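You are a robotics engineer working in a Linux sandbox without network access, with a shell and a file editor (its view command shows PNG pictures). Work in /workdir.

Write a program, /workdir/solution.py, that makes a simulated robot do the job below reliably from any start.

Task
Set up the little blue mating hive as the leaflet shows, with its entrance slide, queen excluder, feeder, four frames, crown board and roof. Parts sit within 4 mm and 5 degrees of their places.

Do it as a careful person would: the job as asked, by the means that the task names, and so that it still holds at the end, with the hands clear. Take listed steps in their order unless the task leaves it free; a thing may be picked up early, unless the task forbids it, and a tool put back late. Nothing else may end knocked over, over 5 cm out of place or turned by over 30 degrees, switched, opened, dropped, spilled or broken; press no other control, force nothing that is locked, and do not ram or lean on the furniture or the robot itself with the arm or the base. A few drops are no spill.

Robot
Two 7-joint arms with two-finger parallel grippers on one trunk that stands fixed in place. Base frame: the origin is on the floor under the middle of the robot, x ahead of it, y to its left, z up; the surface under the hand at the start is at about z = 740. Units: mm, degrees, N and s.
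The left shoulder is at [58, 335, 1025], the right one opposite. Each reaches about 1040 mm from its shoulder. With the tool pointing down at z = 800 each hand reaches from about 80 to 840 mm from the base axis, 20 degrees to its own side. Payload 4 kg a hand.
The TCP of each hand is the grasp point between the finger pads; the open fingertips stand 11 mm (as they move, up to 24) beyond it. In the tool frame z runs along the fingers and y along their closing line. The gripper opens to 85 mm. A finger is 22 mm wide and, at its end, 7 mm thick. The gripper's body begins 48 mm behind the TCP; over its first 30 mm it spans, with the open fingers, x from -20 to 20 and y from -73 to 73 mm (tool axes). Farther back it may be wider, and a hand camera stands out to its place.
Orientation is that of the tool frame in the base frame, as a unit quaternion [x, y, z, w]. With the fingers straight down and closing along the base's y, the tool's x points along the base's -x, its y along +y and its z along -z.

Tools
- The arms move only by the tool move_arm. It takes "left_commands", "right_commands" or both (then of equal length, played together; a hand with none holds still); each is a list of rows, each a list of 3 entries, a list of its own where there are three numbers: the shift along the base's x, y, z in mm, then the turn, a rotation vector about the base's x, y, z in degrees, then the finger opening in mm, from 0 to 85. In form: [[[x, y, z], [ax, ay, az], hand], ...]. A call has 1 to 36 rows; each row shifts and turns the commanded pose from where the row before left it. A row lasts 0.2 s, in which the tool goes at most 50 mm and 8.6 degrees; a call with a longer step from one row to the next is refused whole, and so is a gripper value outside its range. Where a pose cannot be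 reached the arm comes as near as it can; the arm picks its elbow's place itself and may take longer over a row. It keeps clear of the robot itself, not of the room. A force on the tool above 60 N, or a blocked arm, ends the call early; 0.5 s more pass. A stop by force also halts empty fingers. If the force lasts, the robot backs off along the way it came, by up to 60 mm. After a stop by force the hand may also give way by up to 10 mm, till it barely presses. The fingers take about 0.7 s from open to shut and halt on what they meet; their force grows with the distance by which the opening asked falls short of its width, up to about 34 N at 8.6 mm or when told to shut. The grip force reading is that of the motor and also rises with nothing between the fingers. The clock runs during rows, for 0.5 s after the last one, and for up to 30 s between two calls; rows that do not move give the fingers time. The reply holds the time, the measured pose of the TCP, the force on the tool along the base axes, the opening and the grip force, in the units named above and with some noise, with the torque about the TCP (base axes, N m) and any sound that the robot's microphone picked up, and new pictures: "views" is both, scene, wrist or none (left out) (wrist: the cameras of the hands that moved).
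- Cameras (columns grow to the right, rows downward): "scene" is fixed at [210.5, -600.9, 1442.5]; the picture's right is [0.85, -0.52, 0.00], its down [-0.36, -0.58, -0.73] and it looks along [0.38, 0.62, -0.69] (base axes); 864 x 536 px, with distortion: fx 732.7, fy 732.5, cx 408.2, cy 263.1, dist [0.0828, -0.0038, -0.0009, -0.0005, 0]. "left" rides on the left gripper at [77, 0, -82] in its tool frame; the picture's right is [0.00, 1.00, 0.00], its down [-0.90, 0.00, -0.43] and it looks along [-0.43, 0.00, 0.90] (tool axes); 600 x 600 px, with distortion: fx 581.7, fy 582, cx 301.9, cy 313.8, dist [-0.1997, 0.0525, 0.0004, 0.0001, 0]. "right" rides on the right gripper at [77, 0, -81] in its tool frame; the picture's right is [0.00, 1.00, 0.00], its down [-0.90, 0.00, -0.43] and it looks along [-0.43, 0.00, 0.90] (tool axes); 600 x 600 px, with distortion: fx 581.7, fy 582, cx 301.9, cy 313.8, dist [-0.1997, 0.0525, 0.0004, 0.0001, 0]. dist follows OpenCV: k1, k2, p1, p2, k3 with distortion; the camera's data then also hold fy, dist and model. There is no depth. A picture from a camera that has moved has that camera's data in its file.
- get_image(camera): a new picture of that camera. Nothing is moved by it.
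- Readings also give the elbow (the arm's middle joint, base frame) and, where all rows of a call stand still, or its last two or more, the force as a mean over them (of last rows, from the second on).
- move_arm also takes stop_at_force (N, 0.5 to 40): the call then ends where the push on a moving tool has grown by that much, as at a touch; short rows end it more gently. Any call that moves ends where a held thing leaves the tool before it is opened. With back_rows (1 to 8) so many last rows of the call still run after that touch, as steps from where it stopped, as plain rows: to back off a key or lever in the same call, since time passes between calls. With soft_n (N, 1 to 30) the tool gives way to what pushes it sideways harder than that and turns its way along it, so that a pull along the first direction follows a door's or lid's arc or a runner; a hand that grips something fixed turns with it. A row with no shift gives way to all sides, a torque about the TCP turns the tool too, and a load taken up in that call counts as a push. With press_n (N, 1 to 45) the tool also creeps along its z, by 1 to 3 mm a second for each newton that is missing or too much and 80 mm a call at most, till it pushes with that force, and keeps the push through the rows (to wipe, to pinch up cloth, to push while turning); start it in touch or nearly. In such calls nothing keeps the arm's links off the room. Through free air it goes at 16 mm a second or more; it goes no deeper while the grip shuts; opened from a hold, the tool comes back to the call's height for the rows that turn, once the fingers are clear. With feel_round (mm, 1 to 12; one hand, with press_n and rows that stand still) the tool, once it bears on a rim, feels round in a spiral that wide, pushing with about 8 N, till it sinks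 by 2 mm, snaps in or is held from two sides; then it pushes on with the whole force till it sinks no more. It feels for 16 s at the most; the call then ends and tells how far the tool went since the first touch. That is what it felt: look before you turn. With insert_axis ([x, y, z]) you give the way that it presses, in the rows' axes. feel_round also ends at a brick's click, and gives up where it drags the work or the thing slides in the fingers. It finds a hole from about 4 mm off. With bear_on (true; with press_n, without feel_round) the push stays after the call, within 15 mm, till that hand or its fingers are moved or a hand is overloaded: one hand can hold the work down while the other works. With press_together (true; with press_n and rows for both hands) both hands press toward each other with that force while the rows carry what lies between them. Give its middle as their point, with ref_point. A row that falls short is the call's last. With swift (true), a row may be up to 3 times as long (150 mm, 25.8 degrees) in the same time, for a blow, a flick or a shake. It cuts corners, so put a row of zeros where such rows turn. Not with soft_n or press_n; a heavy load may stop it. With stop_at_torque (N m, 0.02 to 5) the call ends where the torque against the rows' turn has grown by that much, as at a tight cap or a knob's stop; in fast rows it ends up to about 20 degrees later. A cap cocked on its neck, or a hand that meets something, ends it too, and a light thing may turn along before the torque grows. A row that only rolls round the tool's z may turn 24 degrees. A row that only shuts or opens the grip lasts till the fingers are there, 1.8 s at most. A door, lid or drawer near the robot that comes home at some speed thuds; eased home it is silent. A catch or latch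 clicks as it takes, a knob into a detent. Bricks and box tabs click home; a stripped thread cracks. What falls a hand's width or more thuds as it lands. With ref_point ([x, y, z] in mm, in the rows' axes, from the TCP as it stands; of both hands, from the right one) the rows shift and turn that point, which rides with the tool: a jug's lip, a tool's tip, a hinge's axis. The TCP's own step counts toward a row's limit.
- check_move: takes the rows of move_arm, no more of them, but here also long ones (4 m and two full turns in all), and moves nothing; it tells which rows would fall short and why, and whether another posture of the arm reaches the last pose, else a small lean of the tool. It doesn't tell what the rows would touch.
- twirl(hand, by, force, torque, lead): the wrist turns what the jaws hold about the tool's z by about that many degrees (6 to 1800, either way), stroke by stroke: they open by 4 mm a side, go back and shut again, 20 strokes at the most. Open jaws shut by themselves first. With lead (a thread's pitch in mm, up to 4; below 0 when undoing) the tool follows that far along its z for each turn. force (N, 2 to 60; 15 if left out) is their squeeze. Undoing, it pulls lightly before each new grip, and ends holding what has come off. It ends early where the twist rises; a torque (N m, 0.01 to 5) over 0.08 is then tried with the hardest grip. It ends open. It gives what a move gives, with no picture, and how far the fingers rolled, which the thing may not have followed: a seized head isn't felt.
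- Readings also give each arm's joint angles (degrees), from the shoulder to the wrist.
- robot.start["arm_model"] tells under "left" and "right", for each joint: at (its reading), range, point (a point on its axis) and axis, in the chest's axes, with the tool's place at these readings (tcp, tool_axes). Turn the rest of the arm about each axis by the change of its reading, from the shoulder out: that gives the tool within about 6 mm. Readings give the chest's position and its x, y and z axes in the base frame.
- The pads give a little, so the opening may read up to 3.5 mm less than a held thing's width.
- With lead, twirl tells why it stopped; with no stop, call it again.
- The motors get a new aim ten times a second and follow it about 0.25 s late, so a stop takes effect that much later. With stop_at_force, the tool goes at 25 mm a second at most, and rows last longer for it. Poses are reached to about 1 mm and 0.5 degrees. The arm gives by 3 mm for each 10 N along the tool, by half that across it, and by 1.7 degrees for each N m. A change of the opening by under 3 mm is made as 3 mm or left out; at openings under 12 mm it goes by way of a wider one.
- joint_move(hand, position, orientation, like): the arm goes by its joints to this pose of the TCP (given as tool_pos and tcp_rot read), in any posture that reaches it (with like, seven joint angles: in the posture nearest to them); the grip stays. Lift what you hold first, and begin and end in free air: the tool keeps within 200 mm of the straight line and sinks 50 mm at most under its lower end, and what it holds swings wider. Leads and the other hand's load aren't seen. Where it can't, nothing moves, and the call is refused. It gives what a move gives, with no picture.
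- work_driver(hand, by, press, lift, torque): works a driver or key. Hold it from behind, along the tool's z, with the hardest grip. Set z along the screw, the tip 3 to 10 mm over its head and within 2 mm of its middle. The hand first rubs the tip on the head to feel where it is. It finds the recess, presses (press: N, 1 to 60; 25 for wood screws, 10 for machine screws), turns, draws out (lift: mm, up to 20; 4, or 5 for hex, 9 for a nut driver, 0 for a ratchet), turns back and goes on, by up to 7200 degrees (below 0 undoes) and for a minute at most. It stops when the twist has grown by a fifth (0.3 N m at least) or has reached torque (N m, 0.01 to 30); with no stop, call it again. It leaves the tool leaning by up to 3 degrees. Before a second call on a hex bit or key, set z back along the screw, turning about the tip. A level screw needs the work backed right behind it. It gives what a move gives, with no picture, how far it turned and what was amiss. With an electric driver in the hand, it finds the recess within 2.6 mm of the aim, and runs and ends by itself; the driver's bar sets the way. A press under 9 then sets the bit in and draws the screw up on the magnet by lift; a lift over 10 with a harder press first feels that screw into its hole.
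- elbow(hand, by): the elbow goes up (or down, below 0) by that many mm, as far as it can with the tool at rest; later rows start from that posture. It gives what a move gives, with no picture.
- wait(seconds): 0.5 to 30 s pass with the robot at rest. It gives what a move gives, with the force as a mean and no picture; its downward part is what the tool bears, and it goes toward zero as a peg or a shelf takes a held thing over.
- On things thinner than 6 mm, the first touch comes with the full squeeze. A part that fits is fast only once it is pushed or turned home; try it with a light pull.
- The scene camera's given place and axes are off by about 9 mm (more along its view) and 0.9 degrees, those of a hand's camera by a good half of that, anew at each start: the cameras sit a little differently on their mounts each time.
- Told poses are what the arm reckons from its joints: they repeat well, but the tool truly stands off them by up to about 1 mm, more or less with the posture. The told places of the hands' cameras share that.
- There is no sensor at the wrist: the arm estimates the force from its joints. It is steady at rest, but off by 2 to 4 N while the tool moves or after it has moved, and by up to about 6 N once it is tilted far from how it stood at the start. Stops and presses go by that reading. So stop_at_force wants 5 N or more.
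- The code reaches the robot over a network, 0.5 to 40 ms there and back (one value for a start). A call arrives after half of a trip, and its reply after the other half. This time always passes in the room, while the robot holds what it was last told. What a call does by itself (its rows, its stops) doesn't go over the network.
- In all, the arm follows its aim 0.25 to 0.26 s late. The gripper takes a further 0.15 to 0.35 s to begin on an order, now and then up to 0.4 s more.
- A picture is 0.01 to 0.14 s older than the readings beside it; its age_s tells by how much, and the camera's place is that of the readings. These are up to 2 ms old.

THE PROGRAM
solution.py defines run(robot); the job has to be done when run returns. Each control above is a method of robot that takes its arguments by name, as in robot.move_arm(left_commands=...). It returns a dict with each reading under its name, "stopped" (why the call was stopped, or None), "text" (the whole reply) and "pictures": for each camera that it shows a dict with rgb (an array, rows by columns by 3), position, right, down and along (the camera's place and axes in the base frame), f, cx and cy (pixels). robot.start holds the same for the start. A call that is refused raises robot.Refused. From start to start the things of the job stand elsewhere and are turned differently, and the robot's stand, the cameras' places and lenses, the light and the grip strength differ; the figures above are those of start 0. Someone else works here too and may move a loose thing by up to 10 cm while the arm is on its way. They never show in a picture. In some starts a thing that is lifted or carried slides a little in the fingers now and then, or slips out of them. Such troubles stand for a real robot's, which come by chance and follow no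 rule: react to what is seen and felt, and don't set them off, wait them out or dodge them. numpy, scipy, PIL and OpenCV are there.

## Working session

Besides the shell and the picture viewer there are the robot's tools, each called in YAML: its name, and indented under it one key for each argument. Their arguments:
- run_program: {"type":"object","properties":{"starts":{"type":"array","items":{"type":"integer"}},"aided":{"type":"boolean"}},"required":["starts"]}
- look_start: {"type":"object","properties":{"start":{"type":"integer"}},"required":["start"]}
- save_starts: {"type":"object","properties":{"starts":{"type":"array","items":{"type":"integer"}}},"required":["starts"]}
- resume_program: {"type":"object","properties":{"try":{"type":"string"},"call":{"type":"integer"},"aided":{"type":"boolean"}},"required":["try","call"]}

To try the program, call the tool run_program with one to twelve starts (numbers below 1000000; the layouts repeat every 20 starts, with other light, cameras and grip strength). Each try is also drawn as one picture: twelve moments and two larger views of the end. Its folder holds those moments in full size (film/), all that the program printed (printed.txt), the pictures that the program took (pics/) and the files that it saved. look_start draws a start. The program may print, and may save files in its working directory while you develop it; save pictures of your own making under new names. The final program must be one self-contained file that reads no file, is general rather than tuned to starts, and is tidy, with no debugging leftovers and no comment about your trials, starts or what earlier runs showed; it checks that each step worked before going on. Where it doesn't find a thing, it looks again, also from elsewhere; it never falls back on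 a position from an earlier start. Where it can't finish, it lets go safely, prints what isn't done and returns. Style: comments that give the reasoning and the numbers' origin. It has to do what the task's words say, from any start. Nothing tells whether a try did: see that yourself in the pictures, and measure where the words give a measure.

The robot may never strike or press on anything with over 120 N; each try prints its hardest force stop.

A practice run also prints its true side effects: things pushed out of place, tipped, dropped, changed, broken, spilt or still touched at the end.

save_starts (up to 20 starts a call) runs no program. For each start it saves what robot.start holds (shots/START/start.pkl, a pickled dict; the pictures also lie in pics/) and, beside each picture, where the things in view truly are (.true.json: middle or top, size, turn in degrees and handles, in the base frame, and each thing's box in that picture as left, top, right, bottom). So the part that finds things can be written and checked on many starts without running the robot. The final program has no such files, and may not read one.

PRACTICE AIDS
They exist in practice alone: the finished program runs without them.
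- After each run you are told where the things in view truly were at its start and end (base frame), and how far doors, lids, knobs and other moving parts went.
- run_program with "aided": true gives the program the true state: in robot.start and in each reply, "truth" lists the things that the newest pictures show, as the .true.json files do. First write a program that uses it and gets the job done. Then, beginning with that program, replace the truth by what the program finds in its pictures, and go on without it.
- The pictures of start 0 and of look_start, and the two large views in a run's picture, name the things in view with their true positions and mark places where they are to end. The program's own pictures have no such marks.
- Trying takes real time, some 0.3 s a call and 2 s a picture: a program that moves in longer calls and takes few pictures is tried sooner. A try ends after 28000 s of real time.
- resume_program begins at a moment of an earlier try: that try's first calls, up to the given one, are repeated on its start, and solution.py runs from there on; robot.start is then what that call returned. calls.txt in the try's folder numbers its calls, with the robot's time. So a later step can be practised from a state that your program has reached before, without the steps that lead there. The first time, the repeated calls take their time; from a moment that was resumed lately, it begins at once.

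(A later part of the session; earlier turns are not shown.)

```bash
cd /workdir; cat src/f_job.py
```

```text
# ---------------------------------------------------------------- the job

STAND_OFF = 50.0    # from this far back along its fingers a hand has its last look at a thing


@functools.lru_cache(maxsize=None)
def fits(shape, number):
    """Whether the open hand can reach this grip on the bare thing."""
    grip = GRIPS[shape][number]
    return min(clearance(hand_shape(grip.opening), backed(grip.tool, back), [(shape, np.eye(4))])
               for back in (-0.5, 15, 30)) > 1.5


def tool_lean(tool):
    return 180 - lean_of(tool)


class Job(Bench):
    """Picks the parts up, passes them to the other hand where needed, and sets them in."""

    # ------------------------------------------------------------ choosing grips

    def grips_on(self, thing, pose, arms):
        """(arm, grip) for a thing at a pose, the best first: upright and well within reach."""
        ranked = []
        for arm, (number, grip) in itertools.product(arms, enumerate(GRIPS[thing.shape])):
            tool = pose @ grip.tool
            if tool_lean(tool) < 66:
                spare = arm.spare(tool, backed(tool, STAND_OFF), lifted(tool, 40))
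                if spare > 3:
                    cost = (grip.cost + tool_lean(tool) / 2 + max(0, 25 - spare)
                            + norm(tool[:2, 3] - arm.shoulder[:2]) / 25)
                    ranked.append((cost, number, arm))
        for _, number, arm in sorted(ranked, key=lambda r: r[0]):
            if fits(thing.shape, number):
                yield arm, GRIPS[thing.shape][number]

    def can_pick(self, arm, thing, grip, margin):
        tool = thing.pose @ grip.tool
        low = apply(thing.pose, thing.shape.corners)[:, 2].min()
        return (arm.spare(lifted(tool, max(0, self.top() - low) * (thing is not self.hive))) > 2
                and self.room(tool, round(grip.width), thing) > min(margin, 1.2)
                and self.room(tool, grip.opening, thing) > min(margin, 2)
                and all(self.room(backed(tool, back), grip.opening, thing) > margin
                        for back in (6, 20, STAND_OFF)))

    def seat_for(self, arm, part, tool, width):
        """The seat to which an arm can bring a part that it holds with this tool pose, or None."""
        best, most = None, 2
        for seat in part.seats(self.hive.pose):
            spare = arm.spare(*[pose @ tool for pose in (seat, *part.lining_up(self.hive.pose, seat))])
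            if (spare > most and tool_lean(seat @ tool) < 66
                    and min(self.room(lifted(seat @ tool, up), round(width), part) for up in (0, 20)) > -1):
                best, most = seat, spare
        return best

    def meeting(self, giver, part, tool):
        """For a part held with this tool pose: where the other hand can take it over, and how."""
        taker = giver.other
        holding = [(hand_shape(round(part.grip.width)), tool), (hand_shape(part.grip.opening), tool)]
        random = np.random.default_rng(0)
        seats = part.seats(self.hive.pose)
        for _, grip in joined(self.grips_on(part, seat, [taker]) for seat in seats):
            if (self.seat_for(taker, part, grip.tool, grip.width) is None
                    or min(clearance(hand_shape(grip.opening), backed(grip.tool, back), holding)
                           for back in (0, 20, STAND_OFF)) < 5):
                continue
            # The hands meet like a V, each from its own side, just behind the hive.
            down, across = tool[:3, 2] + grip.tool[:3, 2], tool[:3, 2] - grip.tool[:3, 2]
            vee = tool_pose((0, 0, 0), -Z, -giver.sign * Y) @ inv(
                tool_pose(grip.tool[:3, 3], down + 1e-3 * X, across))
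            ranked = []
            for _ in range(400):
                place = self.hive.pose[:3, 3] + random.uniform((60, -100, 150), (170, 100, 290))
                pose = nudge(np.r_[place, random.uniform(-1, 1, 3) * (25, 40, 60)]) @ vee
                spare = min(giver.spare(pose @ tool, backed(pose @ tool, STAND_OFF)),
                            taker.spare(pose @ grip.tool, backed(pose @ grip.tool, STAND_OFF)))
                if spare > 8:
                    ranked.append((place[2] / 8 - min(spare, 30), pose))
            for _, pose in sorted(ranked, key=lambda r: r[0]):
                if min(self.room(pose @ tool, 52, part), self.room(pose @ grip.tool, 52, part),
                       clearance(part.shape, pose, self.scene(part))) > 30:
                    return pose, grip
        return None

    def choose_grip(self, part, *margins):
        """The best (arm, grip) for a part, or None; one with no change of hands comes first."""
        choices = list(self.grips_on(part, part.pose, self.arms))
        for margin in margins:
            for arm, grip in choices:
                if (self.seat_for(arm, part, grip.tool, grip.width) is not None
                        and self.can_pick(arm, part, grip, margin)):
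                    return arm, grip
            free = (choice for choice in choices if self.can_pick(choice[0], part, choice[1], margin))
            for arm, part.grip in itertools.islice(free, 12):
                if self.meeting(arm, part, part.grip.tool):
                    return arm, part.grip
        return None

    def crowding(self, part, point):
        """By how much the other things reach into the cone that a hand needs over a point."""
        total = 0
        for shape, pose in self.scene(part):
            x, y, height = (apply(pose, shape.wire) - (*point[:2], BOARD)).T
            needed = np.interp(height, (5, 45, 80), (48, 62, 75))
            total += (needed - np.hypot(x, y))[height > 5].max(initial=0)
        return total

    def pusher(self, part, way, length):
        """An arm and the poses from and to which its shut fingers push a part, or None."""
        hand, itself = hand_shape(0), [(part.shape, part.pose)]
        centre = apply(part.pose, part.shape.skin.mean(0))
        low = apply(part.pose, part.shape.corners)[:, 2].min()
        for lean, height, roll in itertools.product((0, 20, -20), (3, 11), (90, -90, 0, 180)):
            tool = turn(np.cross(way, Z), lean) @ tool_pose((0, 0, 0), -Z, way) @ turn(Z, roll)
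            tips = apply(tool, hand.corners)
            tool[:3, 3] = (*(centre - fingertip(0) * tool[:3, 2])[:2], low + height - tips[:, 2].min())
            # The fingers must meet a side of the part, not ride up a flat slope.
            back, higher = (next(d for d in range(0, 200, 2) if clearance(
                hand, shift(up * Z - d * way) @ tool, itself) > 1) for up in (0, 4))
            start, end = shift(-(back + 4) * way) @ tool, shift((length - back) * way) @ tool
            poses = [backed(start, STAND_OFF), backed(start, 20), backed(end, 20),
                     *(between(start, end, t) for t in np.linspace(0, 1, 5))]
            if back and back - higher <= 4 and all(self.room(pose, 0, part) > 2 for pose in poses):
                for arm in self.arms[::1 if centre[1] > 0 else -1]:
                    if arm.spare(*poses, arm.over(start, self.top())) > 5:
                        return arm, start, end
        return None

    def choose_push(self, part):
        """The push that brings a part most into the open, or None."""
        centre, others = apply(part.pose, part.shape.middle), self.scene(part)
        # Raised by 4 mm, the part is clear of what it lies on, but not of a board's edge.
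        free = lifted(part.pose, 4)
        least = min(clearance(part.shape, free, others), 2) - 1.5
        front = min(centre[0], self.fittings_board.pose[0, 3] - 125)    # not toward the table's edge
        ranked = []
        for heading in range(0, 360, 15):
            way = turn(Z, heading)[:3, 0]
            for length in range(10, 100, 10):
                end = centre + length * way
                if end[0] < front or clearance(part.shape, shift(length * way) @ free, others) < least:
                    break
                ranked.append((self.crowding(part, end) + length / 12, way, length))
        now = self.crowding(part, centre)
        pushes = (self.pusher(part, way, length)
                  for cost, way, length in sorted(ranked, key=lambda r: r[0]) if cost < now)
        return next(filter(None, pushes), None)

    # ------------------------------------------------------------ gripping and letting go

    def shut_on(self, arm, thing, grip):
        """From the stand-off: go in, shut the fingers and check the width that they hold."""
        tool = thing.pose @ grip.tool
        arm.settle(backed(tool, STAND_OFF))
        arm.move(backed(tool, 32), step=10)
        stopped = arm.feel_to(tool, step=5)
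        if not stopped or gap(arm.pose, tool)[0] < 3:
            arm.grip(0)
            if arm.holds(grip.width) and arm.opening < grip.width + 3.5:
                # The fingers have pushed the thing to the middle between them.
                thing.in_hand = inv(grip.tool)
                thing.grip, arm.load = grip, thing
                return
            stopped = f'the fingers hold {arm.opening} mm'
            arm.grip(grip.opening)
        arm.move(backed(arm.pose, STAND_OFF), step=15)
        raise Trouble(f'the grip on the {thing.name} failed: {stopped}')

    def pick(self, arm, thing, grip):
        arm.jaw = grip.opening if arm.pose[2, 3] > self.top() + 25 else arm.jaw
        self.go(arm, backed(thing.pose @ grip.tool, STAND_OFF))
        if abs(arm.opening - grip.opening) > 3:
            arm.grip(grip.opening)
        self.last_look(arm, thing)
        self.shut_on(arm, thing, grip)

    def take(self, arm, part, grip):
        self.pick(arm, part, grip)
        # Straight up out of a rack, which is 20 mm deep.
        stopped = arm.move(lifted(arm.pose, 30), step=8)
        if stopped:
            raise Trouble(f'lifting the {part.name} failed: {stopped}')
        self.check_hold(arm)

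    def last_look(self, arm, thing):
        """Someone may have moved the thing while the hand was on its way."""
        # One picture tells little about height and lean, so these stay nearly as they were.
        spread = (4, 4, 0.3, 0.1, 0.1, 3) if lean_of(thing.pose) < 5 else (1.5, 1.5, 1.5, 1, 1, 1)
        if not self.follow(thing, [arm.view()], spread):
            raise Trouble(f'the {thing.name} is not where it was')

    def push(self, part, arm, start, end):
        arm.grip(0)
        self.go(arm, backed(start, STAND_OFF))
        self.last_look(arm, part)
        if not arm.feel_to(start, step=5):
            arm.feel_to(end, step=5)
        arm.move(lifted(between(arm.pose, start, 0.1), 5), backed(arm.pose, STAND_OFF), step=12)
        part.pose = shift(*(end - start)[:2, 3], 0) @ part.pose

    def let_go(self, arm, opening):
        """Open the fingers and draw them back from the thing."""
        arm.load = None
        arm.grip(min(85, opening))
        arm.move(backed(arm.pose, 25), step=8)
        arm.move(backed(arm.pose, 35), step=18)

    def check_hold(self, arm):
        if not arm.holds(arm.load.grip.width):
            raise Trouble(f'the {arm.load.name} has slipped out')

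    def see_in_hand(self, arm, part, views):
        """Find how a held part sits in the fingers."""
        # Between flat pads it can slide along them and turn about their closing line, no more.
        closing = np.abs(part.in_hand[1, :3])
        spreads = (np.r_[2 + size * (1 - closing), 2 + 1.5 * size * closing] for size in (2, 10, 30))
        if not any(self.follow(part, views, spread) for spread in spreads):
            raise Trouble(f'the {part.name} was not seen in the hand')
        part.in_hand = inv(arm.pose) @ part.pose

    def hand_over(self, giver, part):
        taker, plan = giver.other, self.meeting(giver, part, inv(part.in_hand))
        if not plan:
            raise Trouble(f'the {part.name} cannot be passed to the other hand')
        (pose, grip), opening = plan, part.grip.opening
        self.go(giver, pose @ inv(part.in_hand))
        taker.jaw = grip.opening
        self.go(taker, backed(part.pose @ grip.tool, STAND_OFF))
        self.see_in_hand(giver, part, [taker.view(), giver.view()])
        self.shut_on(taker, part, grip)
        self.let_go(giver, opening)
        self.check_hold(taker)
        return taker

    # ------------------------------------------------------------ setting a part in

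    def watch(self, arm, part):
        """Let the other hand look along the hive at the place where this one works."""
        hive, other = self.hive.pose, arm.other
        seat = self.seat_for(arm, part, inv(part.in_hand), part.grip.width)
        if seat is None:
            raise Trouble(f'the {arm.side} arm cannot reach the seat of the {part.name}')
        poses = [seat, *part.lining_up(hive, seat)]
        avoid = [(hand_shape(50), pose @ inv(part.in_hand)) for pose in poses]
        avoid += [(part.shape, pose) for pose in poses]
        point = apply(hive, (part.seat[0, 3] / 2, part.seat[1, 3], RIM + 20))
        self.take_viewpoint(other, point, 320, other.sign * 110, 50, avoid)

    def measure(self, arm, part):
        """See how a held part stands to the hive. False if the hive was found elsewhere."""
        self.check_hold(arm)
        views = [arm.view(), arm.other.view()]
        if not self.see_hive(views):
            return False
        self.see_in_hand(arm, part, views)
        return True

    def line_up(self, arm, part, stage):
        """Bring a held part to one of its leads by sight, and return its seat."""
        for _ in range(5):
            still_there = self.measure(arm, part)
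            seat = self.seat_for(arm, part, inv(part.in_hand), part.grip.width)
            if not still_there or seat is None:
                return None
            goal = part.lining_up(self.hive.pose, seat)[stage]
            distance, angle = gap(part.pose, goal)
            if distance > 15 or angle > 10:
                self.go(arm, goal @ inv(part.in_hand))
            arm.settle(goal @ inv(part.in_hand))
            if distance < 4 and angle < 2.5:
                return seat
        raise Trouble(f'the {part.name} could not be lined up')

    def set_in(self, arm, part):
        """Line a held part up, lower it until it bears on its seat, and let go."""
        for _ in range(4):
            self.watch(arm, part)
            seat = self.seat_for(arm, part, inv(part.in_hand), part.grip.width)
            for stage in range(len(part.lead)):
                tool = part.lining_up(self.hive.pose, seat)[stage] @ inv(part.in_hand)
                if stage == 0:
                    self.go(arm, tool)
                else:
                    arm.feel_to(tool, step=5)
                seat = self.line_up(arm, part, stage)
                if seat is None:
                    break
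            else:
                height, hand = part.lead[-1][2], inv(part.in_hand)
                arm.settle(lifted(seat, height) @ hand)
                stopped = arm.feel_to(lifted(seat, -2) @ hand)
                self.check_hold(arm)
                if part.pose[2, 3] - seat[2, 3] < 2.5:
                    self.let_go(arm, part.grip.width + (7 if part.shape is FRAME else 16))
                    return
                print(f'The {part.name} did not go home: {stopped}')
                arm.move(lifted(seat, height) @ hand, step=8)
        raise Trouble(f'the {part.name} would not go in')

    def check_seat(self, part, views=()):
        """Note whether a part is seen in its seat, well within the 4 mm and 5 degrees allowed."""
        if not (views and self.see_hive(views) and self.follow(part, views, (3, 3, 5, 3, 3, 3))):
            self.find(part)
        part.seated = any(distance < 3.2 and angle < 4 for distance, angle in (
            gap(part.pose @ shift(part.shape.middle), seat @ shift(part.shape.middle))
            for seat in part.seats(self.hive.pose)))
        if part is self.crown:
            self.hive.shape = COVERED_HIVE if part.seated else HIVE

    def loosen(self, part):
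        """Bring a part into the open, by any grip or else by a push. False if neither is possible."""
        for arm, grip in self.grips_on(part, part.pose, self.arms):
            if self.can_pick(arm, part, grip, 1.5):
                self.take(arm, part, grip)
                self.set_aside(arm)
                break
        else:
            push = self.choose_push(part) if lean_of(part.pose) > 20 else None
            if not push:
                return False
            self.push(part, *push)
        self.find(part)
        return True

    def fetch(self, part):
        """Pick a part up and return the arm; None if it only had to be brought into the open."""
        choice = self.choose_grip(part, 4, 1.5)
        if not choice and self.loosen(part):
            return None
        # As a last resort the fingers may graze something: they give, and a touch stops them.
        choice = choice or self.choose_grip(part, -2)
        if not choice:
            raise Trouble(f'no grip was found for the {part.name}')
        self.take(choice[0], part, choice[1])
        return choice[0]

    def fit(self, part):
        """One go at setting a part in, from the table or from the hand that still holds it."""
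        arm = None if part.seated else self.holder(part) or self.fetch(part)
        if arm:
            if self.seat_for(arm, part, inv(part.in_hand), part.grip.width) is None:
                arm = self.hand_over(arm, part)
            self.set_in(arm, part)
            self.check_seat(part, [arm.view(), arm.other.view()])
        return part.seated

    # ------------------------------------------------------------ turning the hive

    def work_place(self):
        """Between the boards, near the table's front, with the entrance toward the robot."""
        right, left = self.fittings_board.pose, self.parts_board.pose
        # The landing board ends 22 mm ahead of the boards' front edge, which is still on the table.
        x = max(470, min(right[0, 3], left[0, 3]) - 145 + 56)
        y = (right[1, 3] + left[1, 3]) / 2
        others = self.scene(self.hive)
        places = [flat(x + back, y + aside, TABLE, -90) for back in (0, 30, 60, 90) for aside in range(-40, 41, 10)]
        return max(places, key=lambda place: min(clearance(HIVE, place, others[:2]), 12) * 3
                   + min(clearance(ROOF, lifted(place, 60), others[2:]), 30)
                   - (place[0, 3] - x) / 8 - abs(place[1, 3] - y / 2) / 20)

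    def carrying(self, goal):
        """An arm, a grip and the hive's poses on a way to the goal, as low as the things allow."""
        start, others = self.hive.pose, self.scene(self.hive)
        angle = wrap(yaw_of(goal) - yaw_of(start))
        middle = (self.fittings_board.pose[:3, 3] + self.parts_board.pose[:3, 3]) / 2
        pivots = [goal[:2, 3], start[:2, 3], middle[:2], middle[:2] - (60, 0)]
        choices = [choice for choice in self.grips_on(self.hive, start, self.arms)
                   if self.can_pick(choice[0], self.hive, choice[1], 4)]
        for height, pivot, swing in itertools.product(
                (20, 50, 118), pivots, (angle, angle - 360 * np.sign(angle))):
            corners = [(*start[:2, 3], 0), (*pivot, 0), (*pivot, swing), (*goal[:2, 3], swing)]
            way = [flat(x, y, TABLE + height, yaw_of(start) + turned)
                   for a, b in zip(corners, corners[1:]) if a != b for x, y, turned in
                   np.linspace(a, b, 2 + int(max(norm(np.subtract(a, b)[:2]) / 20, abs(a[2] - b[2]) / 6)))]
            # It may start close to something, but must not come closer than that.
            least = min(8, clearance(HIVE, way[0], others) - 1)
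            if all(clearance(HIVE, pose, others) > least for pose in way):
                for arm, grip in choices:
                    joints, spare = zip(*[arm.posture(pose @ grip.tool) for pose in way])
                    if min(spare) > 3 and np.abs(np.diff(joints, axis=0)).max() < 30:
                        return arm, grip, way
        raise Trouble('no way was found to turn the hive round')

    def turn_hive(self):
        """Stand the hive where both hands reach it well, with its entrance in view."""
        goal = self.work_place()
        distance, angle = gap(self.hive.pose, goal)
        if distance < 30 and angle < 15 and lean_of(self.hive.pose) < 1:
            return True
        arm, grip, way = self.carrying(goal)
        self.pick(arm, self.hive, grip)
        stopped = arm.move(*[pose @ grip.tool for pose in way], step=12, swing=6)
        self.check_hold(arm)
        if stopped:
            raise Trouble(f'carrying the hive failed: {stopped}')
        self.put_down(arm)
        self.hive.pose = flat(*self.hive.pose[:2, 3], TABLE, yaw_of(self.hive.pose))
        if not self.confirm(self.hive):
            self.find(self.hive)
        return False

    # ------------------------------------------------------------ the whole job

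    def put_down(self, arm):
        """Lower a load until it bears on something, and let go."""
        thing = arm.load
        low = apply(thing.pose, thing.shape.corners)[:, 2].min()
        arm.feel_to(lifted(arm.pose, TABLE - 1 - low))
        self.let_go(arm, thing.grip.opening)

    def set_aside(self, arm):
        """Put a part down on the freest spot of either board, turned as suits the arm."""
        part, ranked = arm.load, []
        centre = apply(part.pose, part.shape.middle)
        low = apply(part.pose, part.shape.corners)[:, 2].min()
        for board, x, y in itertools.product(
                (self.fittings_board, self.parts_board), range(-100, 101, 25), range(-100, 101, 25)):
            place = apply(board.pose, (x, y, 8 + 12 + centre[2] - low))
            cost = self.crowding(part, place) + norm(place[:2] - centre[:2]) / 30
            ranked += [(cost + abs(yaw) / 30, flat(*place, yaw) @ shift(-centre) @ part.pose)
                       for yaw in range(-90, 91, 30)]
        for _, pose in sorted(ranked, key=lambda r: r[0]):
            tool = pose @ inv(part.in_hand)
            if (arm.spare(tool, arm.over(tool, self.top())) > 15 and self.room(tool, part.grip.opening, part) > 10
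                    and clearance(part.shape, pose, self.scene(part)) > 10):
                self.go(arm, tool)
                break
        self.put_down(arm)

    def holder(self, thing):
        """The arm that still holds a thing, or None."""
        for arm in self.arms:
            if arm.load and not arm.holds(arm.load.grip.width):
                arm.load = None
        return next((arm for arm in self.arms if arm.load is thing), None)

    def recover(self, thing, keep):
        """After trouble: keep a part in the hand if told to, else see where the thing lies."""
        arm = self.holder(thing)
        if thing is self.hive:
            if arm:
                self.put_down(arm)
            self.find(thing)
        elif arm and keep:
            arm.move(arm.over(arm.pose, self.top()), step=8, stop_at_force=2 * TOUCH)
            if not self.confirm(self.hive):
                self.find(self.hive)
        else:
            if arm:
                self.set_aside(arm)
            self.check_seat(thing)

    def attempt(self, thing, step):
        """Repeat a step until it returns True. Every third trouble makes it start afresh."""
        troubles, troubled = 0, False
        for _ in range(10):
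            try:
                if troubled:
                    self.recover(thing, keep=troubles % 3 > 0)
                troubled = False
                if step():
                    return
            except Trouble as trouble:
                print(f'Trying again: {trouble}')
                troubles, troubled = troubles + 1, True
        raise Trouble(f'the {thing.name} could not be put in its place')

    def withdraw(self):
        """Put down what is still held, and take both hands out of the way."""
        for arm in self.arms:
            try:
                if arm.load and self.holder(arm.load):
                    self.put_down(arm) if arm.load is self.hive else self.set_aside(arm)
                self.rest(arm)
            except Trouble as trouble:
                print(f'While withdrawing: {trouble}')
                if arm.load:
                    self.put_down(arm)


def run(robot):
    job = Job(robot)
    try:
        job.survey()
        job.attempt(job.hive, job.turn_hive)
        for part in job.parts:
            job.attempt(part, lambda: job.fit(part))
        print('The hive is set up.')
    except Trouble as trouble:
        print(f'Stopped: {trouble}. Not in place:', ', '.join(p.name for p in job.parts if not p.seated))
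    job.withdraw()
```

```bash
cd /workdir; cat dev/harness.py dev/harness_end.py dev/build.sh dev/off.py dev/sh.py; grep -n "" runs/014_start3/moves.txt | sed -n 1,3p; ls runs/014_start3 | head -30
```

```text
# ================================================================ development harness
import pickle, time, os, sys, traceback
np.set_printoptions(precision=1, suppress=True, linewidth=200)
_views, _state = [], dict(calls=0, t=0.0, job=None, c0=time.process_time())
def _pr(p): return 'None' if p is None else f'({p[0,3]:.1f} {p[1,3]:.1f} {p[2,3]:.1f} y{yaw_of(p):.1f} l{lean_of(p):.1f})'
_print = print
def _log(*a): _print(f"[{_state['calls']} {_state['t']:.0f}s]", *a, file=open('log.txt', 'a'), flush=True)
def print(*a): _log('PRINT', *a); _print(*[str(x)[:110] for x in a])
_view_init = View.__init__
def _logged_init(self, picture, arm):
    _view_init(self, picture, arm)
    _state['calls'] += 1
    self.number = len(_views); _views.append(1)
    pic = dict(picture); pic['rgb'] = cv2.imencode('.png', picture['rgb'])[1]
    job = _state['job']
    pickle.dump(dict(pic=pic, side=arm.side, pose=arm.pose, opening=arm.opening, mount=arm.mount_error,
                     other=(arm.other.pose, arm.other.opening), things=[t.pose for t in job.things], seated=[t.seated for t in job.things],
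                     whites=list(arm.whites), where=[f.name for f in traceback.extract_stack()[-6:-1]]), open('v%03d.pkl' % self.number, 'wb'))
View.__init__ = _logged_init
_note = Arm.note
def _noted(self, reply):
    _note(self, reply)
    if reply is not self.robot.start:
        _state['calls'] += 1; _state['t'] = reply['time']
        open('moves.txt', 'a').write(f"{_state['calls']} t{reply['time']:.1f} {self.side} {self.pose[:3,3]} J{np.round(self.joints).astype(int).tolist()} dJ{np.abs(self.posture(self.pose)[0]-self.joints).max():.0f} F{self.force} open {self.opening} jaw {self.jaw} {[f.name for f in traceback.extract_stack()[-5:-2]]} {reply['stopped'] or ''} {reply.get('sound','')}\n")
        if reply['stopped']: _log('STOP', self.side, reply['stopped'][:150], self.force, [f.name for f in traceback.extract_stack()[-5:-2]])
        for line in reply['text'].split('\n'):
            if 'sound' in line.lower() or 'heard' in line.lower(): _log('TEXT', line[:200])
Arm.note = _noted
_bench_init = Bench.__init__
def _binit(self, robot): _state['job'] = self; _bench_init(self, robot)
Bench.__init__ = _binit
def _wrap(cls, name, show):
    f = getattr(cls, name)
    def g(self, *a, **k):
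        c = time.process_time(); r = f(self, *a, **k)
        _log(name, show(self, r, *a, **k), f'{time.process_time()-c:.1f}cpu'); return r
    setattr(cls, name, g)
_accept = Bench.accept
def _acc(self, thing, pose, shares, *a):
    before = thing.pose; r = _accept(self, thing, pose, shares, *a)
    d = '' if before is None else f'moved {(inv(before)@pose)[:3,3]} {rotation_vector(inv(before)@pose)}'
    if r or traceback.extract_stack()[-2].name != '<genexpr>' or shares[0] > 0.6: _log('   ', 'OK ' if r else 'no ', thing.name, _pr(pose), f'{shares[0]:.2f}/{shares[1]:.2f}', d, f'v{len(_views)-1}', traceback.extract_stack()[-3].name); return r
Bench.accept = _acc
def _g(thing, grip): return f'grip{[i for i,g in enumerate(GRIPS[thing.shape]) if g is grip]} w{grip.width} at {grip.tool[:3,3]} z{grip.tool[:3,2].round(2).tolist()}'
_wrap(Job, 'choose_grip', lambda s, r, p, *m: r and f'{p.name} {r[0].side} {_g(p, r[1])} lean {tool_lean(p.pose@r[1].tool):.0f}')
_wrap(Job, 'choose_push', lambda s, r, p: r and f'{r[0].side} {r[1][:3,3]} -> {r[2][:3,3]}')
_wrap(Job, 'carrying', lambda s, r, g: f'{r[0].side} {_g(s.hive, r[1])} to {_pr(g)} at {r[2][0][2,3]} n{len(r[2])}')
_wrap(Job, 'meeting', lambda s, r, a, p, t: r and f'{_pr(r[0])} {_g(p, r[1])}')
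_wrap(Job, 'shut_on', lambda s, r, a, t, g: f'{t.name} opening {a.opening} F{a.force}')
_wrap(Job, 'check_seat', lambda s, r, p, *a: f'{p.name} SEATED={p.seated} {[(np.round((inv(x)@p.pose)[:3,3],1), rotation_vector(inv(x)@p.pose)) for x in p.seats(s.hive.pose) if gap(x,p.pose)[1]<90]}')
_wrap(Bench, 'calibrated', lambda s, r, a: f'{a.side} {a.mount_error[:3,3]} {rotation_vector(a.mount_error)}')
_lg = Job.let_go
def _letgo(self, arm, opening):
    p = arm.load
    if p is not None and p.seat is not None: _log('let_go', p.name, 'over seat', f'{p.pose[2,3]-TABLE-p.seat[2,3]:.1f}', 'F', arm.force)
    _lg(self, arm, opening)
Job.let_go = _letgo
_mv = Arm.move
def _move(self, *poses, **k):
    r = _mv(self, *poses, **k)
    open('moves.txt', 'a').write(f"      err {self.pose[:3,3]-poses[-1][:3,3]} {gap(self.pose, poses[-1])[1]:.1f}deg\n") if gap(self.pose, poses[-1])[0] > 0.7 else 0
    if r == FELL_SHORT: _log('SHORT', self.side, self.pose[:3,3]-poses[-1][:3,3], self.joints, self.posture(poses[-1]), [f.name for f in traceback.extract_stack()[-5:-1]])
    return r
Arm.move = _move
_wrap(Arm, 'swing_to', lambda s, r, p: f'{s.side} {r}')

#!/bin/bash
# build.sh [dev main file]: with a file, appends the logging harness and that file
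cd /workdir
cat src/[a-z]_*.py > solution.py
if [ -n "$1" ]; then cat dev/harness.py >> solution.py; [ "$1" != "-" ] && cat "$1" >> solution.py; cat dev/harness_end.py >> solution.py; fi
python3 -m py_compile solution.py && wc -l solution.py
"""offline helpers: load logged views"""
import pickle, glob, json, time, sys, os
import numpy as np, cv2
_src=''.join(open(f).read() for f in sorted(glob.glob('/workdir/src/[a-z]_*.py')))
exec(compile(_src,'solution_src','exec'),globals())
np.set_printoptions(precision=1, suppress=True, linewidth=200)
class FakeArm:
    def __init__(s,side): s.side=side; s.mount_error=np.eye(4); s.whites=[]; s.pose=np.eye(4); s.opening=85; s.other=s
    @property
    def shape(s): return hand_shape(round(s.opening))
class FakeRobot:
    def __init__(s,n=0): s.start=pickle.load(open(f'/workdir/shots/{n}/start.pkl','rb'))
def job_at(run,n):
    d=pickle.load(open(f'/workdir/runs/{run}/v{n:03d}.pkl','rb')); j=Job(FakeRobot())
    for t,p,s in zip(j.things,d['things'],d['seated']): t.pose=p; t.seated=s
    a=j.left if d['side']=='left' else j.right
    a.pose=a.aim=d['pose']; a.opening=d['opening']; a.other.pose,a.other.opening=d['other']; a.other.aim=a.other.pose
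    if j.crown.seated: j.hive.shape=COVERED_HIVE
    return j
def load(run,idx=None,arms=None,mount=False):
    arms=arms or {'left':FakeArm('left'),'right':FakeArm('right')}
    fs=sorted(glob.glob(f'/workdir/runs/{run}/v[0-9]*.pkl')); out=[]
    for i,f in enumerate(fs):
        if idx is not None and i not in idx: out.append(None); continue
        d=pickle.load(open(f,'rb')); a=arms[d['side']]; a.pose=d['pose']; a.opening=d['opening']
        a.other=FakeArm('x'); a.other.pose,a.other.opening=d.get('other',(np.eye(4),85))
        if mount: a.mount_error=d['mount']; a.whites=list(d['whites'])[:-1]
        p=dict(d['pic']); p['rgb']=cv2.imdecode(p['rgb'],1)
        v=View(p,a); v.raw=p['rgb']; v.where=d['where']; v.things=d.get('things'); v.number=i; out.append(v)
    return out,arms
def truth(s):
    T={}
    for f in sorted(glob.glob(f'/workdir/shots/{s%20}/pics/*.true.json')):
        for t in json.load(open(f))['things']:
            T.setdefault(t['name'],[])
            if all(np.linalg.norm(np.subtract(t['centre'],o['centre']))>3 for o in T[t['name']]): T[t['name']].append(t)
    return T
def draw(v,things,k=1,col=(255,0,255)):
    im=cv2.resize(v.raw[...,::-1],None,fx=k,fy=k,interpolation=cv2.INTER_CUBIC).copy()
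    for shape,pose in things:
        P=np.vstack([shape.edge_points+d*shape.edge_ways for d in (-1,0,1)])
        ok=~hidden(apply(inv(pose),v.camera[:3,3]),P,shape.boxes)
        for u in (v.project(apply(pose,P[ok]))+0.5)*k-0.5:
            if 0<=u[0]<im.shape[1]-1 and 0<=u[1]<im.shape[0]-1: im[int(u[1]+.5),int(u[0]+.5)]=col
    return im
def sheet(name,ims,cols,sc=1):
    ims=[cv2.resize(i,None,fx=sc,fy=sc,interpolation=cv2.INTER_AREA) if sc!=1 else i for i in ims]
    while len(ims)%cols: ims.append(ims[0]*0)
    cv2.imwrite(f'/workdir/tmp/{name}.png',np.vstack([np.hstack(ims[i:i+cols]) for i in range(0,len(ims),cols)]))
def pr(p): return f'({p[0,3]:.1f} {p[1,3]:.1f} {p[2,3]:.1f} yaw {yaw_of(p):.1f} lean {lean_of(p):.1f})'
def paint_image(v):
    im=np.zeros(v.raw.shape,np.uint8)
    for n,c in dict(grey=(90,90,90),red=(0,0,255),wood=(40,110,190),yellow=(0,255,255),green=(0,200,0),blue=(255,80,0)).items(): im[v.paints[n]]=c
    return im
def job_truth(s):
    T=truth(s); j=Job(FakeRobot(s%20))
    def P(t,mid): return shift(t['centre'])@turn(Z,t['yaw'])@turn(X,t['tilt'])@shift(-np.array(mid))
    def F(t,z): return flat(*t['centre'][:2],z,t['yaw'])
    g=lambda n:T[n][0] if n in T else None
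    j.hive.pose=F(g('mating hive'),740)@shift(0,11,0)
    j.fittings_board.pose=F(g('mating hive fittings board'),740)
    pb=g('mating hive parts board'); j.parts_board.pose=F(pb,740) if pb else j.fittings_board.pose@shift(-600,0,0)
    for t,r in zip([*j.frames,j.excluder],RACKS): t.pose=j.fittings_board.pose@r
    j.feeder.pose=F(g('fondant feeder'),748)
    if g('crown board'): j.crown.pose=F(g('crown board'),748)
    if g('hive roof'): j.roof.pose=F(g('hive roof'),748)
    j.slide.pose=P(g('entrance slide'),(0,-9.75,35))
    if s in (2,7,17):
        fs=sorted(glob.glob(f'/workdir/runs/009_start{s}/v[0-9]*.pkl'))
        j.slide.pose=pickle.load(open('/workdir/tmp/slides.pkl','rb'))[s]
    return j
"""sh.py run n n n ... : show views with the believed things (from the next view's record)"""
from off import *
run=sys.argv[1]; ns=[int(a) for a in sys.argv[2:]]
vs,_=load(run,idx=ns,mount=True); ims=[]
for n in ns:
    v=vs[n]; d=pickle.load(open(f'/workdir/runs/{run}/v{n:03d}.pkl','rb')); v.arm=FakeArm('x'); v.arm.mount_error=d['mount']
    j=job_at(run,n); im=draw(v,[(t.shape,t.pose) for t in j.things if t.pose is not None and 'board' not in t.name[-6:] or t is j.crown and t.pose is not None])
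    cv2.putText(im,f'{n} {d["side"]} {d["where"][-2]}',(5,20),0,0.6,(0,0,255),2); ims.append(im)
sheet('a',ims,min(3,len(ims)))
1:1 t5.6 left [ 399.9  470.8 1050.8] J[-30, 9, -8, 96, 1, 76, 21] dJ8 F[-0.3 -1.3 -1. ] open 85.3 jaw 85.0 ['rest', 'travel', '_move']  
2:      err [-0.1  0.8  0.8] 0.4deg
3:2 t6.3 right [ 408.7 -210.7 1115.6] J[-34, 20, -74, 84, 19, 90, 141] dJ74 F[-1.3 -0.1 -1.4] open 85.3 jaw 85.0 ['go', 'travel', '_move']  
calls.txt
film
film.png
log.txt
moves.txt
pics
printed.txt
solution.py
v000.pkl
v001.pkl
v002.pkl
v003.pkl
v004.pkl
v005.pkl
v006.pkl
v007.pkl
v008.pkl
v009.pkl
v010.pkl
v011.pkl
v012.pkl
v013.pkl
v014.pkl
v015.pkl
v016.pkl
v017.pkl
v018.pkl
v019.pkl
v020.pkl
v021.pkl
```

```bash
cd /workdir; grep -nE "^(19[3-9]|20[0-9]|21[0-9]|22[0-3]) " -A1 runs/014_start3/moves.txt | grep -v '^--' | cut -c1-230; cd dev; python3 sh.py 014_start3 41 42 43 44 45 46
```

```text
223:193 t376.6 right [ 559.7 -167.8  851.1] J[6, 42, -20, 85, 16, 56, -34] dJ20 F[-0.9 -0.1 -2.2] open 38.4 jaw 38 ['shut_on', 'feel_to', '_move']  
224:194 t377.9 right [ 559.4 -168.3  851.3] J[6, 42, -20, 86, 16, 55, -34] dJ20 F[-1.8  0.6 -2.3] open 16.0 jaw 0 ['shut_on', 'grip', '_move']  
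225:195 t379.2 right [ 559.4 -168.5  881.7] J[6, 40, -20, 83, 15, 59, -33] dJ20 F[-0.5  0.9 -2.5] open 16.0 jaw 0 ['fetch', 'take', '_move']  
226:196 t381.3 left [ 468.7  200.5 1033.8] J[4, 16, 6, 96, -29, 71, -78] dJ6 F[ 0.4 -1.4 -0.4] open 85.3 jaw 85.0 ['go', 'travel', '_move']  
227:197 t386.2 right [468.7  96.1 969.5] J[36, 44, -23, 58, 16, 81, -56] dJ23 F[-1.4  0.3 -2.5] open 16.0 jaw 0 ['go', 'travel', '_move']  
228-      err [ 0.2  0.8 -0.8] 0.2deg
229:200 t389.4 right [468.8  94.1 969.7] J[36, 44, -23, 59, 16, 80, -56] dJ23 F[-0.5 -0.3 -1.7] open 16.0 jaw 0 ['line_up', 'settle', '_move']  
230-      err [-0.3 -1.2  0.5] 0.5deg
231:201 t390.1 right [469.2  96.2 969.2] J[36, 44, -23, 57, 16, 81, -56] dJ23 F[-0.6 -0.5 -0.6] open 16.0 jaw 0 ['line_up', 'settle', '_move']  
232-      err [0.1 0.9 0. ] 0.5deg
233:202 t390.8 right [469.1  95.2 969.6] J[36, 44, -23, 58, 16, 80, -56] dJ23 F[-1.6 -1.8 -0.5] open 16.0 jaw 0 ['line_up', 'settle', '_move']  
234:203 t391.5 right [469.   94.9 968.3] J[36, 44, -23, 59, 16, 80, -56] dJ23 F[-2.  -1.8 -0.6] open 16.0 jaw 0 ['set_in', 'settle', '_move']  
235-      err [-0.1 -0.4 -0.9] 0.4deg
236:204 t392.2 right [469.2  96.1 969.3] J[36, 44, -23, 58, 16, 81, -56] dJ23 F[-0.3 -3.1 -1. ] open 16.0 jaw 0 ['set_in', 'settle', '_move']  
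237-      err [0.1 0.8 0.1] 0.4deg
238:205 t392.9 right [468.9  95.2 969.4] J[36, 44, -23, 58, 16, 80, -56] dJ23 F[-1.5 -0.7 -1.2] open 16.0 jaw 0 ['set_in', 'settle', '_move']  
239:206 t393.8 right [469.   95.2 965.3] J[36, 44, -23, 59, 16, 80, -56] dJ23 F[-2.1 -0.4 -2.1] open 16.0 jaw 0 ['set_in', 'feel_to', '_move']  
240:207 t398.7 right [469.   94.7 879.5] J[36, 48, -21, 68, 17, 67, -58] dJ21 F[-2.6  0.6 -1.6] open 16.0 jaw 0 ['set_in', 'feel_to', '_move']  
241-      err [-0.1 -0.6 -0.7] 0.3deg
242:208 t400.2 right [469.4  94.7 865.3] J[35, 49, -21, 69, 17, 65, -57] dJ21 F[-3.  -2.1  2.9] open 16.0 jaw 0 ['set_in', 'feel_to', '_move']  
243-      err [ 0.3 -0.6  3.1] 0.4deg
244:209 t401.8 right [470.4  93.7 865. ] J[35, 49, -21, 69, 17, 65, -57] dJ21 F[-0.4 -3.1 -2.9] open 22.5 jaw 23 ['let_go', 'grip', '_move']  
245-      err [ 1.  -1.  -0.3] 0.0deg
246:210 t403.1 right [469.4  96.  884.5] J[35, 47, -22, 68, 16, 66, -56] dJ22 F[ -0.9   0.3 -11.3] open 22.9 jaw 23 ['_letgo', 'let_go', '_move']  
247-      err [-1.   2.5 -5.5] 1.1deg
248:211 t404.0 right [470.3  95.  920.4] J[35, 45, -22, 65, 15, 71, -56] dJ22 F[ -2.   -1.2 -11.2] open 22.9 jaw 23 ['_letgo', 'let_go', '_move']  
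249-      err [ 0.8 -0.1  0.9] 0.0deg
250:214 t415.6 right [ 398.7 -471.1 1049.3] J[-31, 9, -10, 96, 1, 75, 21] dJ10 F[-2.2  1.1 -9.9] open 22.9 jaw 23 ['rest', 'travel', '_move']  
251-      err [-1.3 -1.1 -0.7] 0.4deg
252:215 t422.3 left [ 433.6   37.9 1070.7] J[23, 7, -17, 101, 4, 48, -3] dJ17 F[ 0.   0.4 -2.2] open 85.3 jaw 85.0 ['go', 'travel', '_move']  
253-      err [ 0.3 -0.8 -0.4] 0.2deg
254:217 t426.1 left [ 517.    94.6 1056.7] J[28, 28, 2, 67, -1, 84, -78] dJ2 F[ 0.  -0.4 -1.1] open 85.3 jaw 85.0 ['go', 'travel', '_move']  
255:219 t432.2 left [ 399.9  -55.9 1057.3] J[28, 33, -39, 66, 20, 88, 65] dJ39 F[-0.3 -1.2 -1.9] open 85.3 jaw 85.0 ['go', 'travel', '_move']  
256:221 t446.4 left [ 415.9   21.7 1071.4] J[20, 6, -23, 101, 5, 48, -4] dJ23 F[-0.5  0.6 -1.4] open 85.3 jaw 85.0 ['go', 'travel', '_move']  
257-      err [-0.4  1.1  0.3] 0.5deg
258:223 t450.2 left [ 502.6   71.6 1057.1] J[28, 28, -3, 67, 2, 84, -80] dJ3 F[-2.3  0.   0.6] open 85.3 jaw 85.0 ['go', 'travel', '_move']  
259-225 t456.4 left [ 377.5  -72.2 1056.7] J[28, 35, -47, 66, 25, 89, 62] dJ47 F[ 0.1 -1.4 -1.6] open 85.3 jaw 85.0 ['go', 'travel', '_move']  
```

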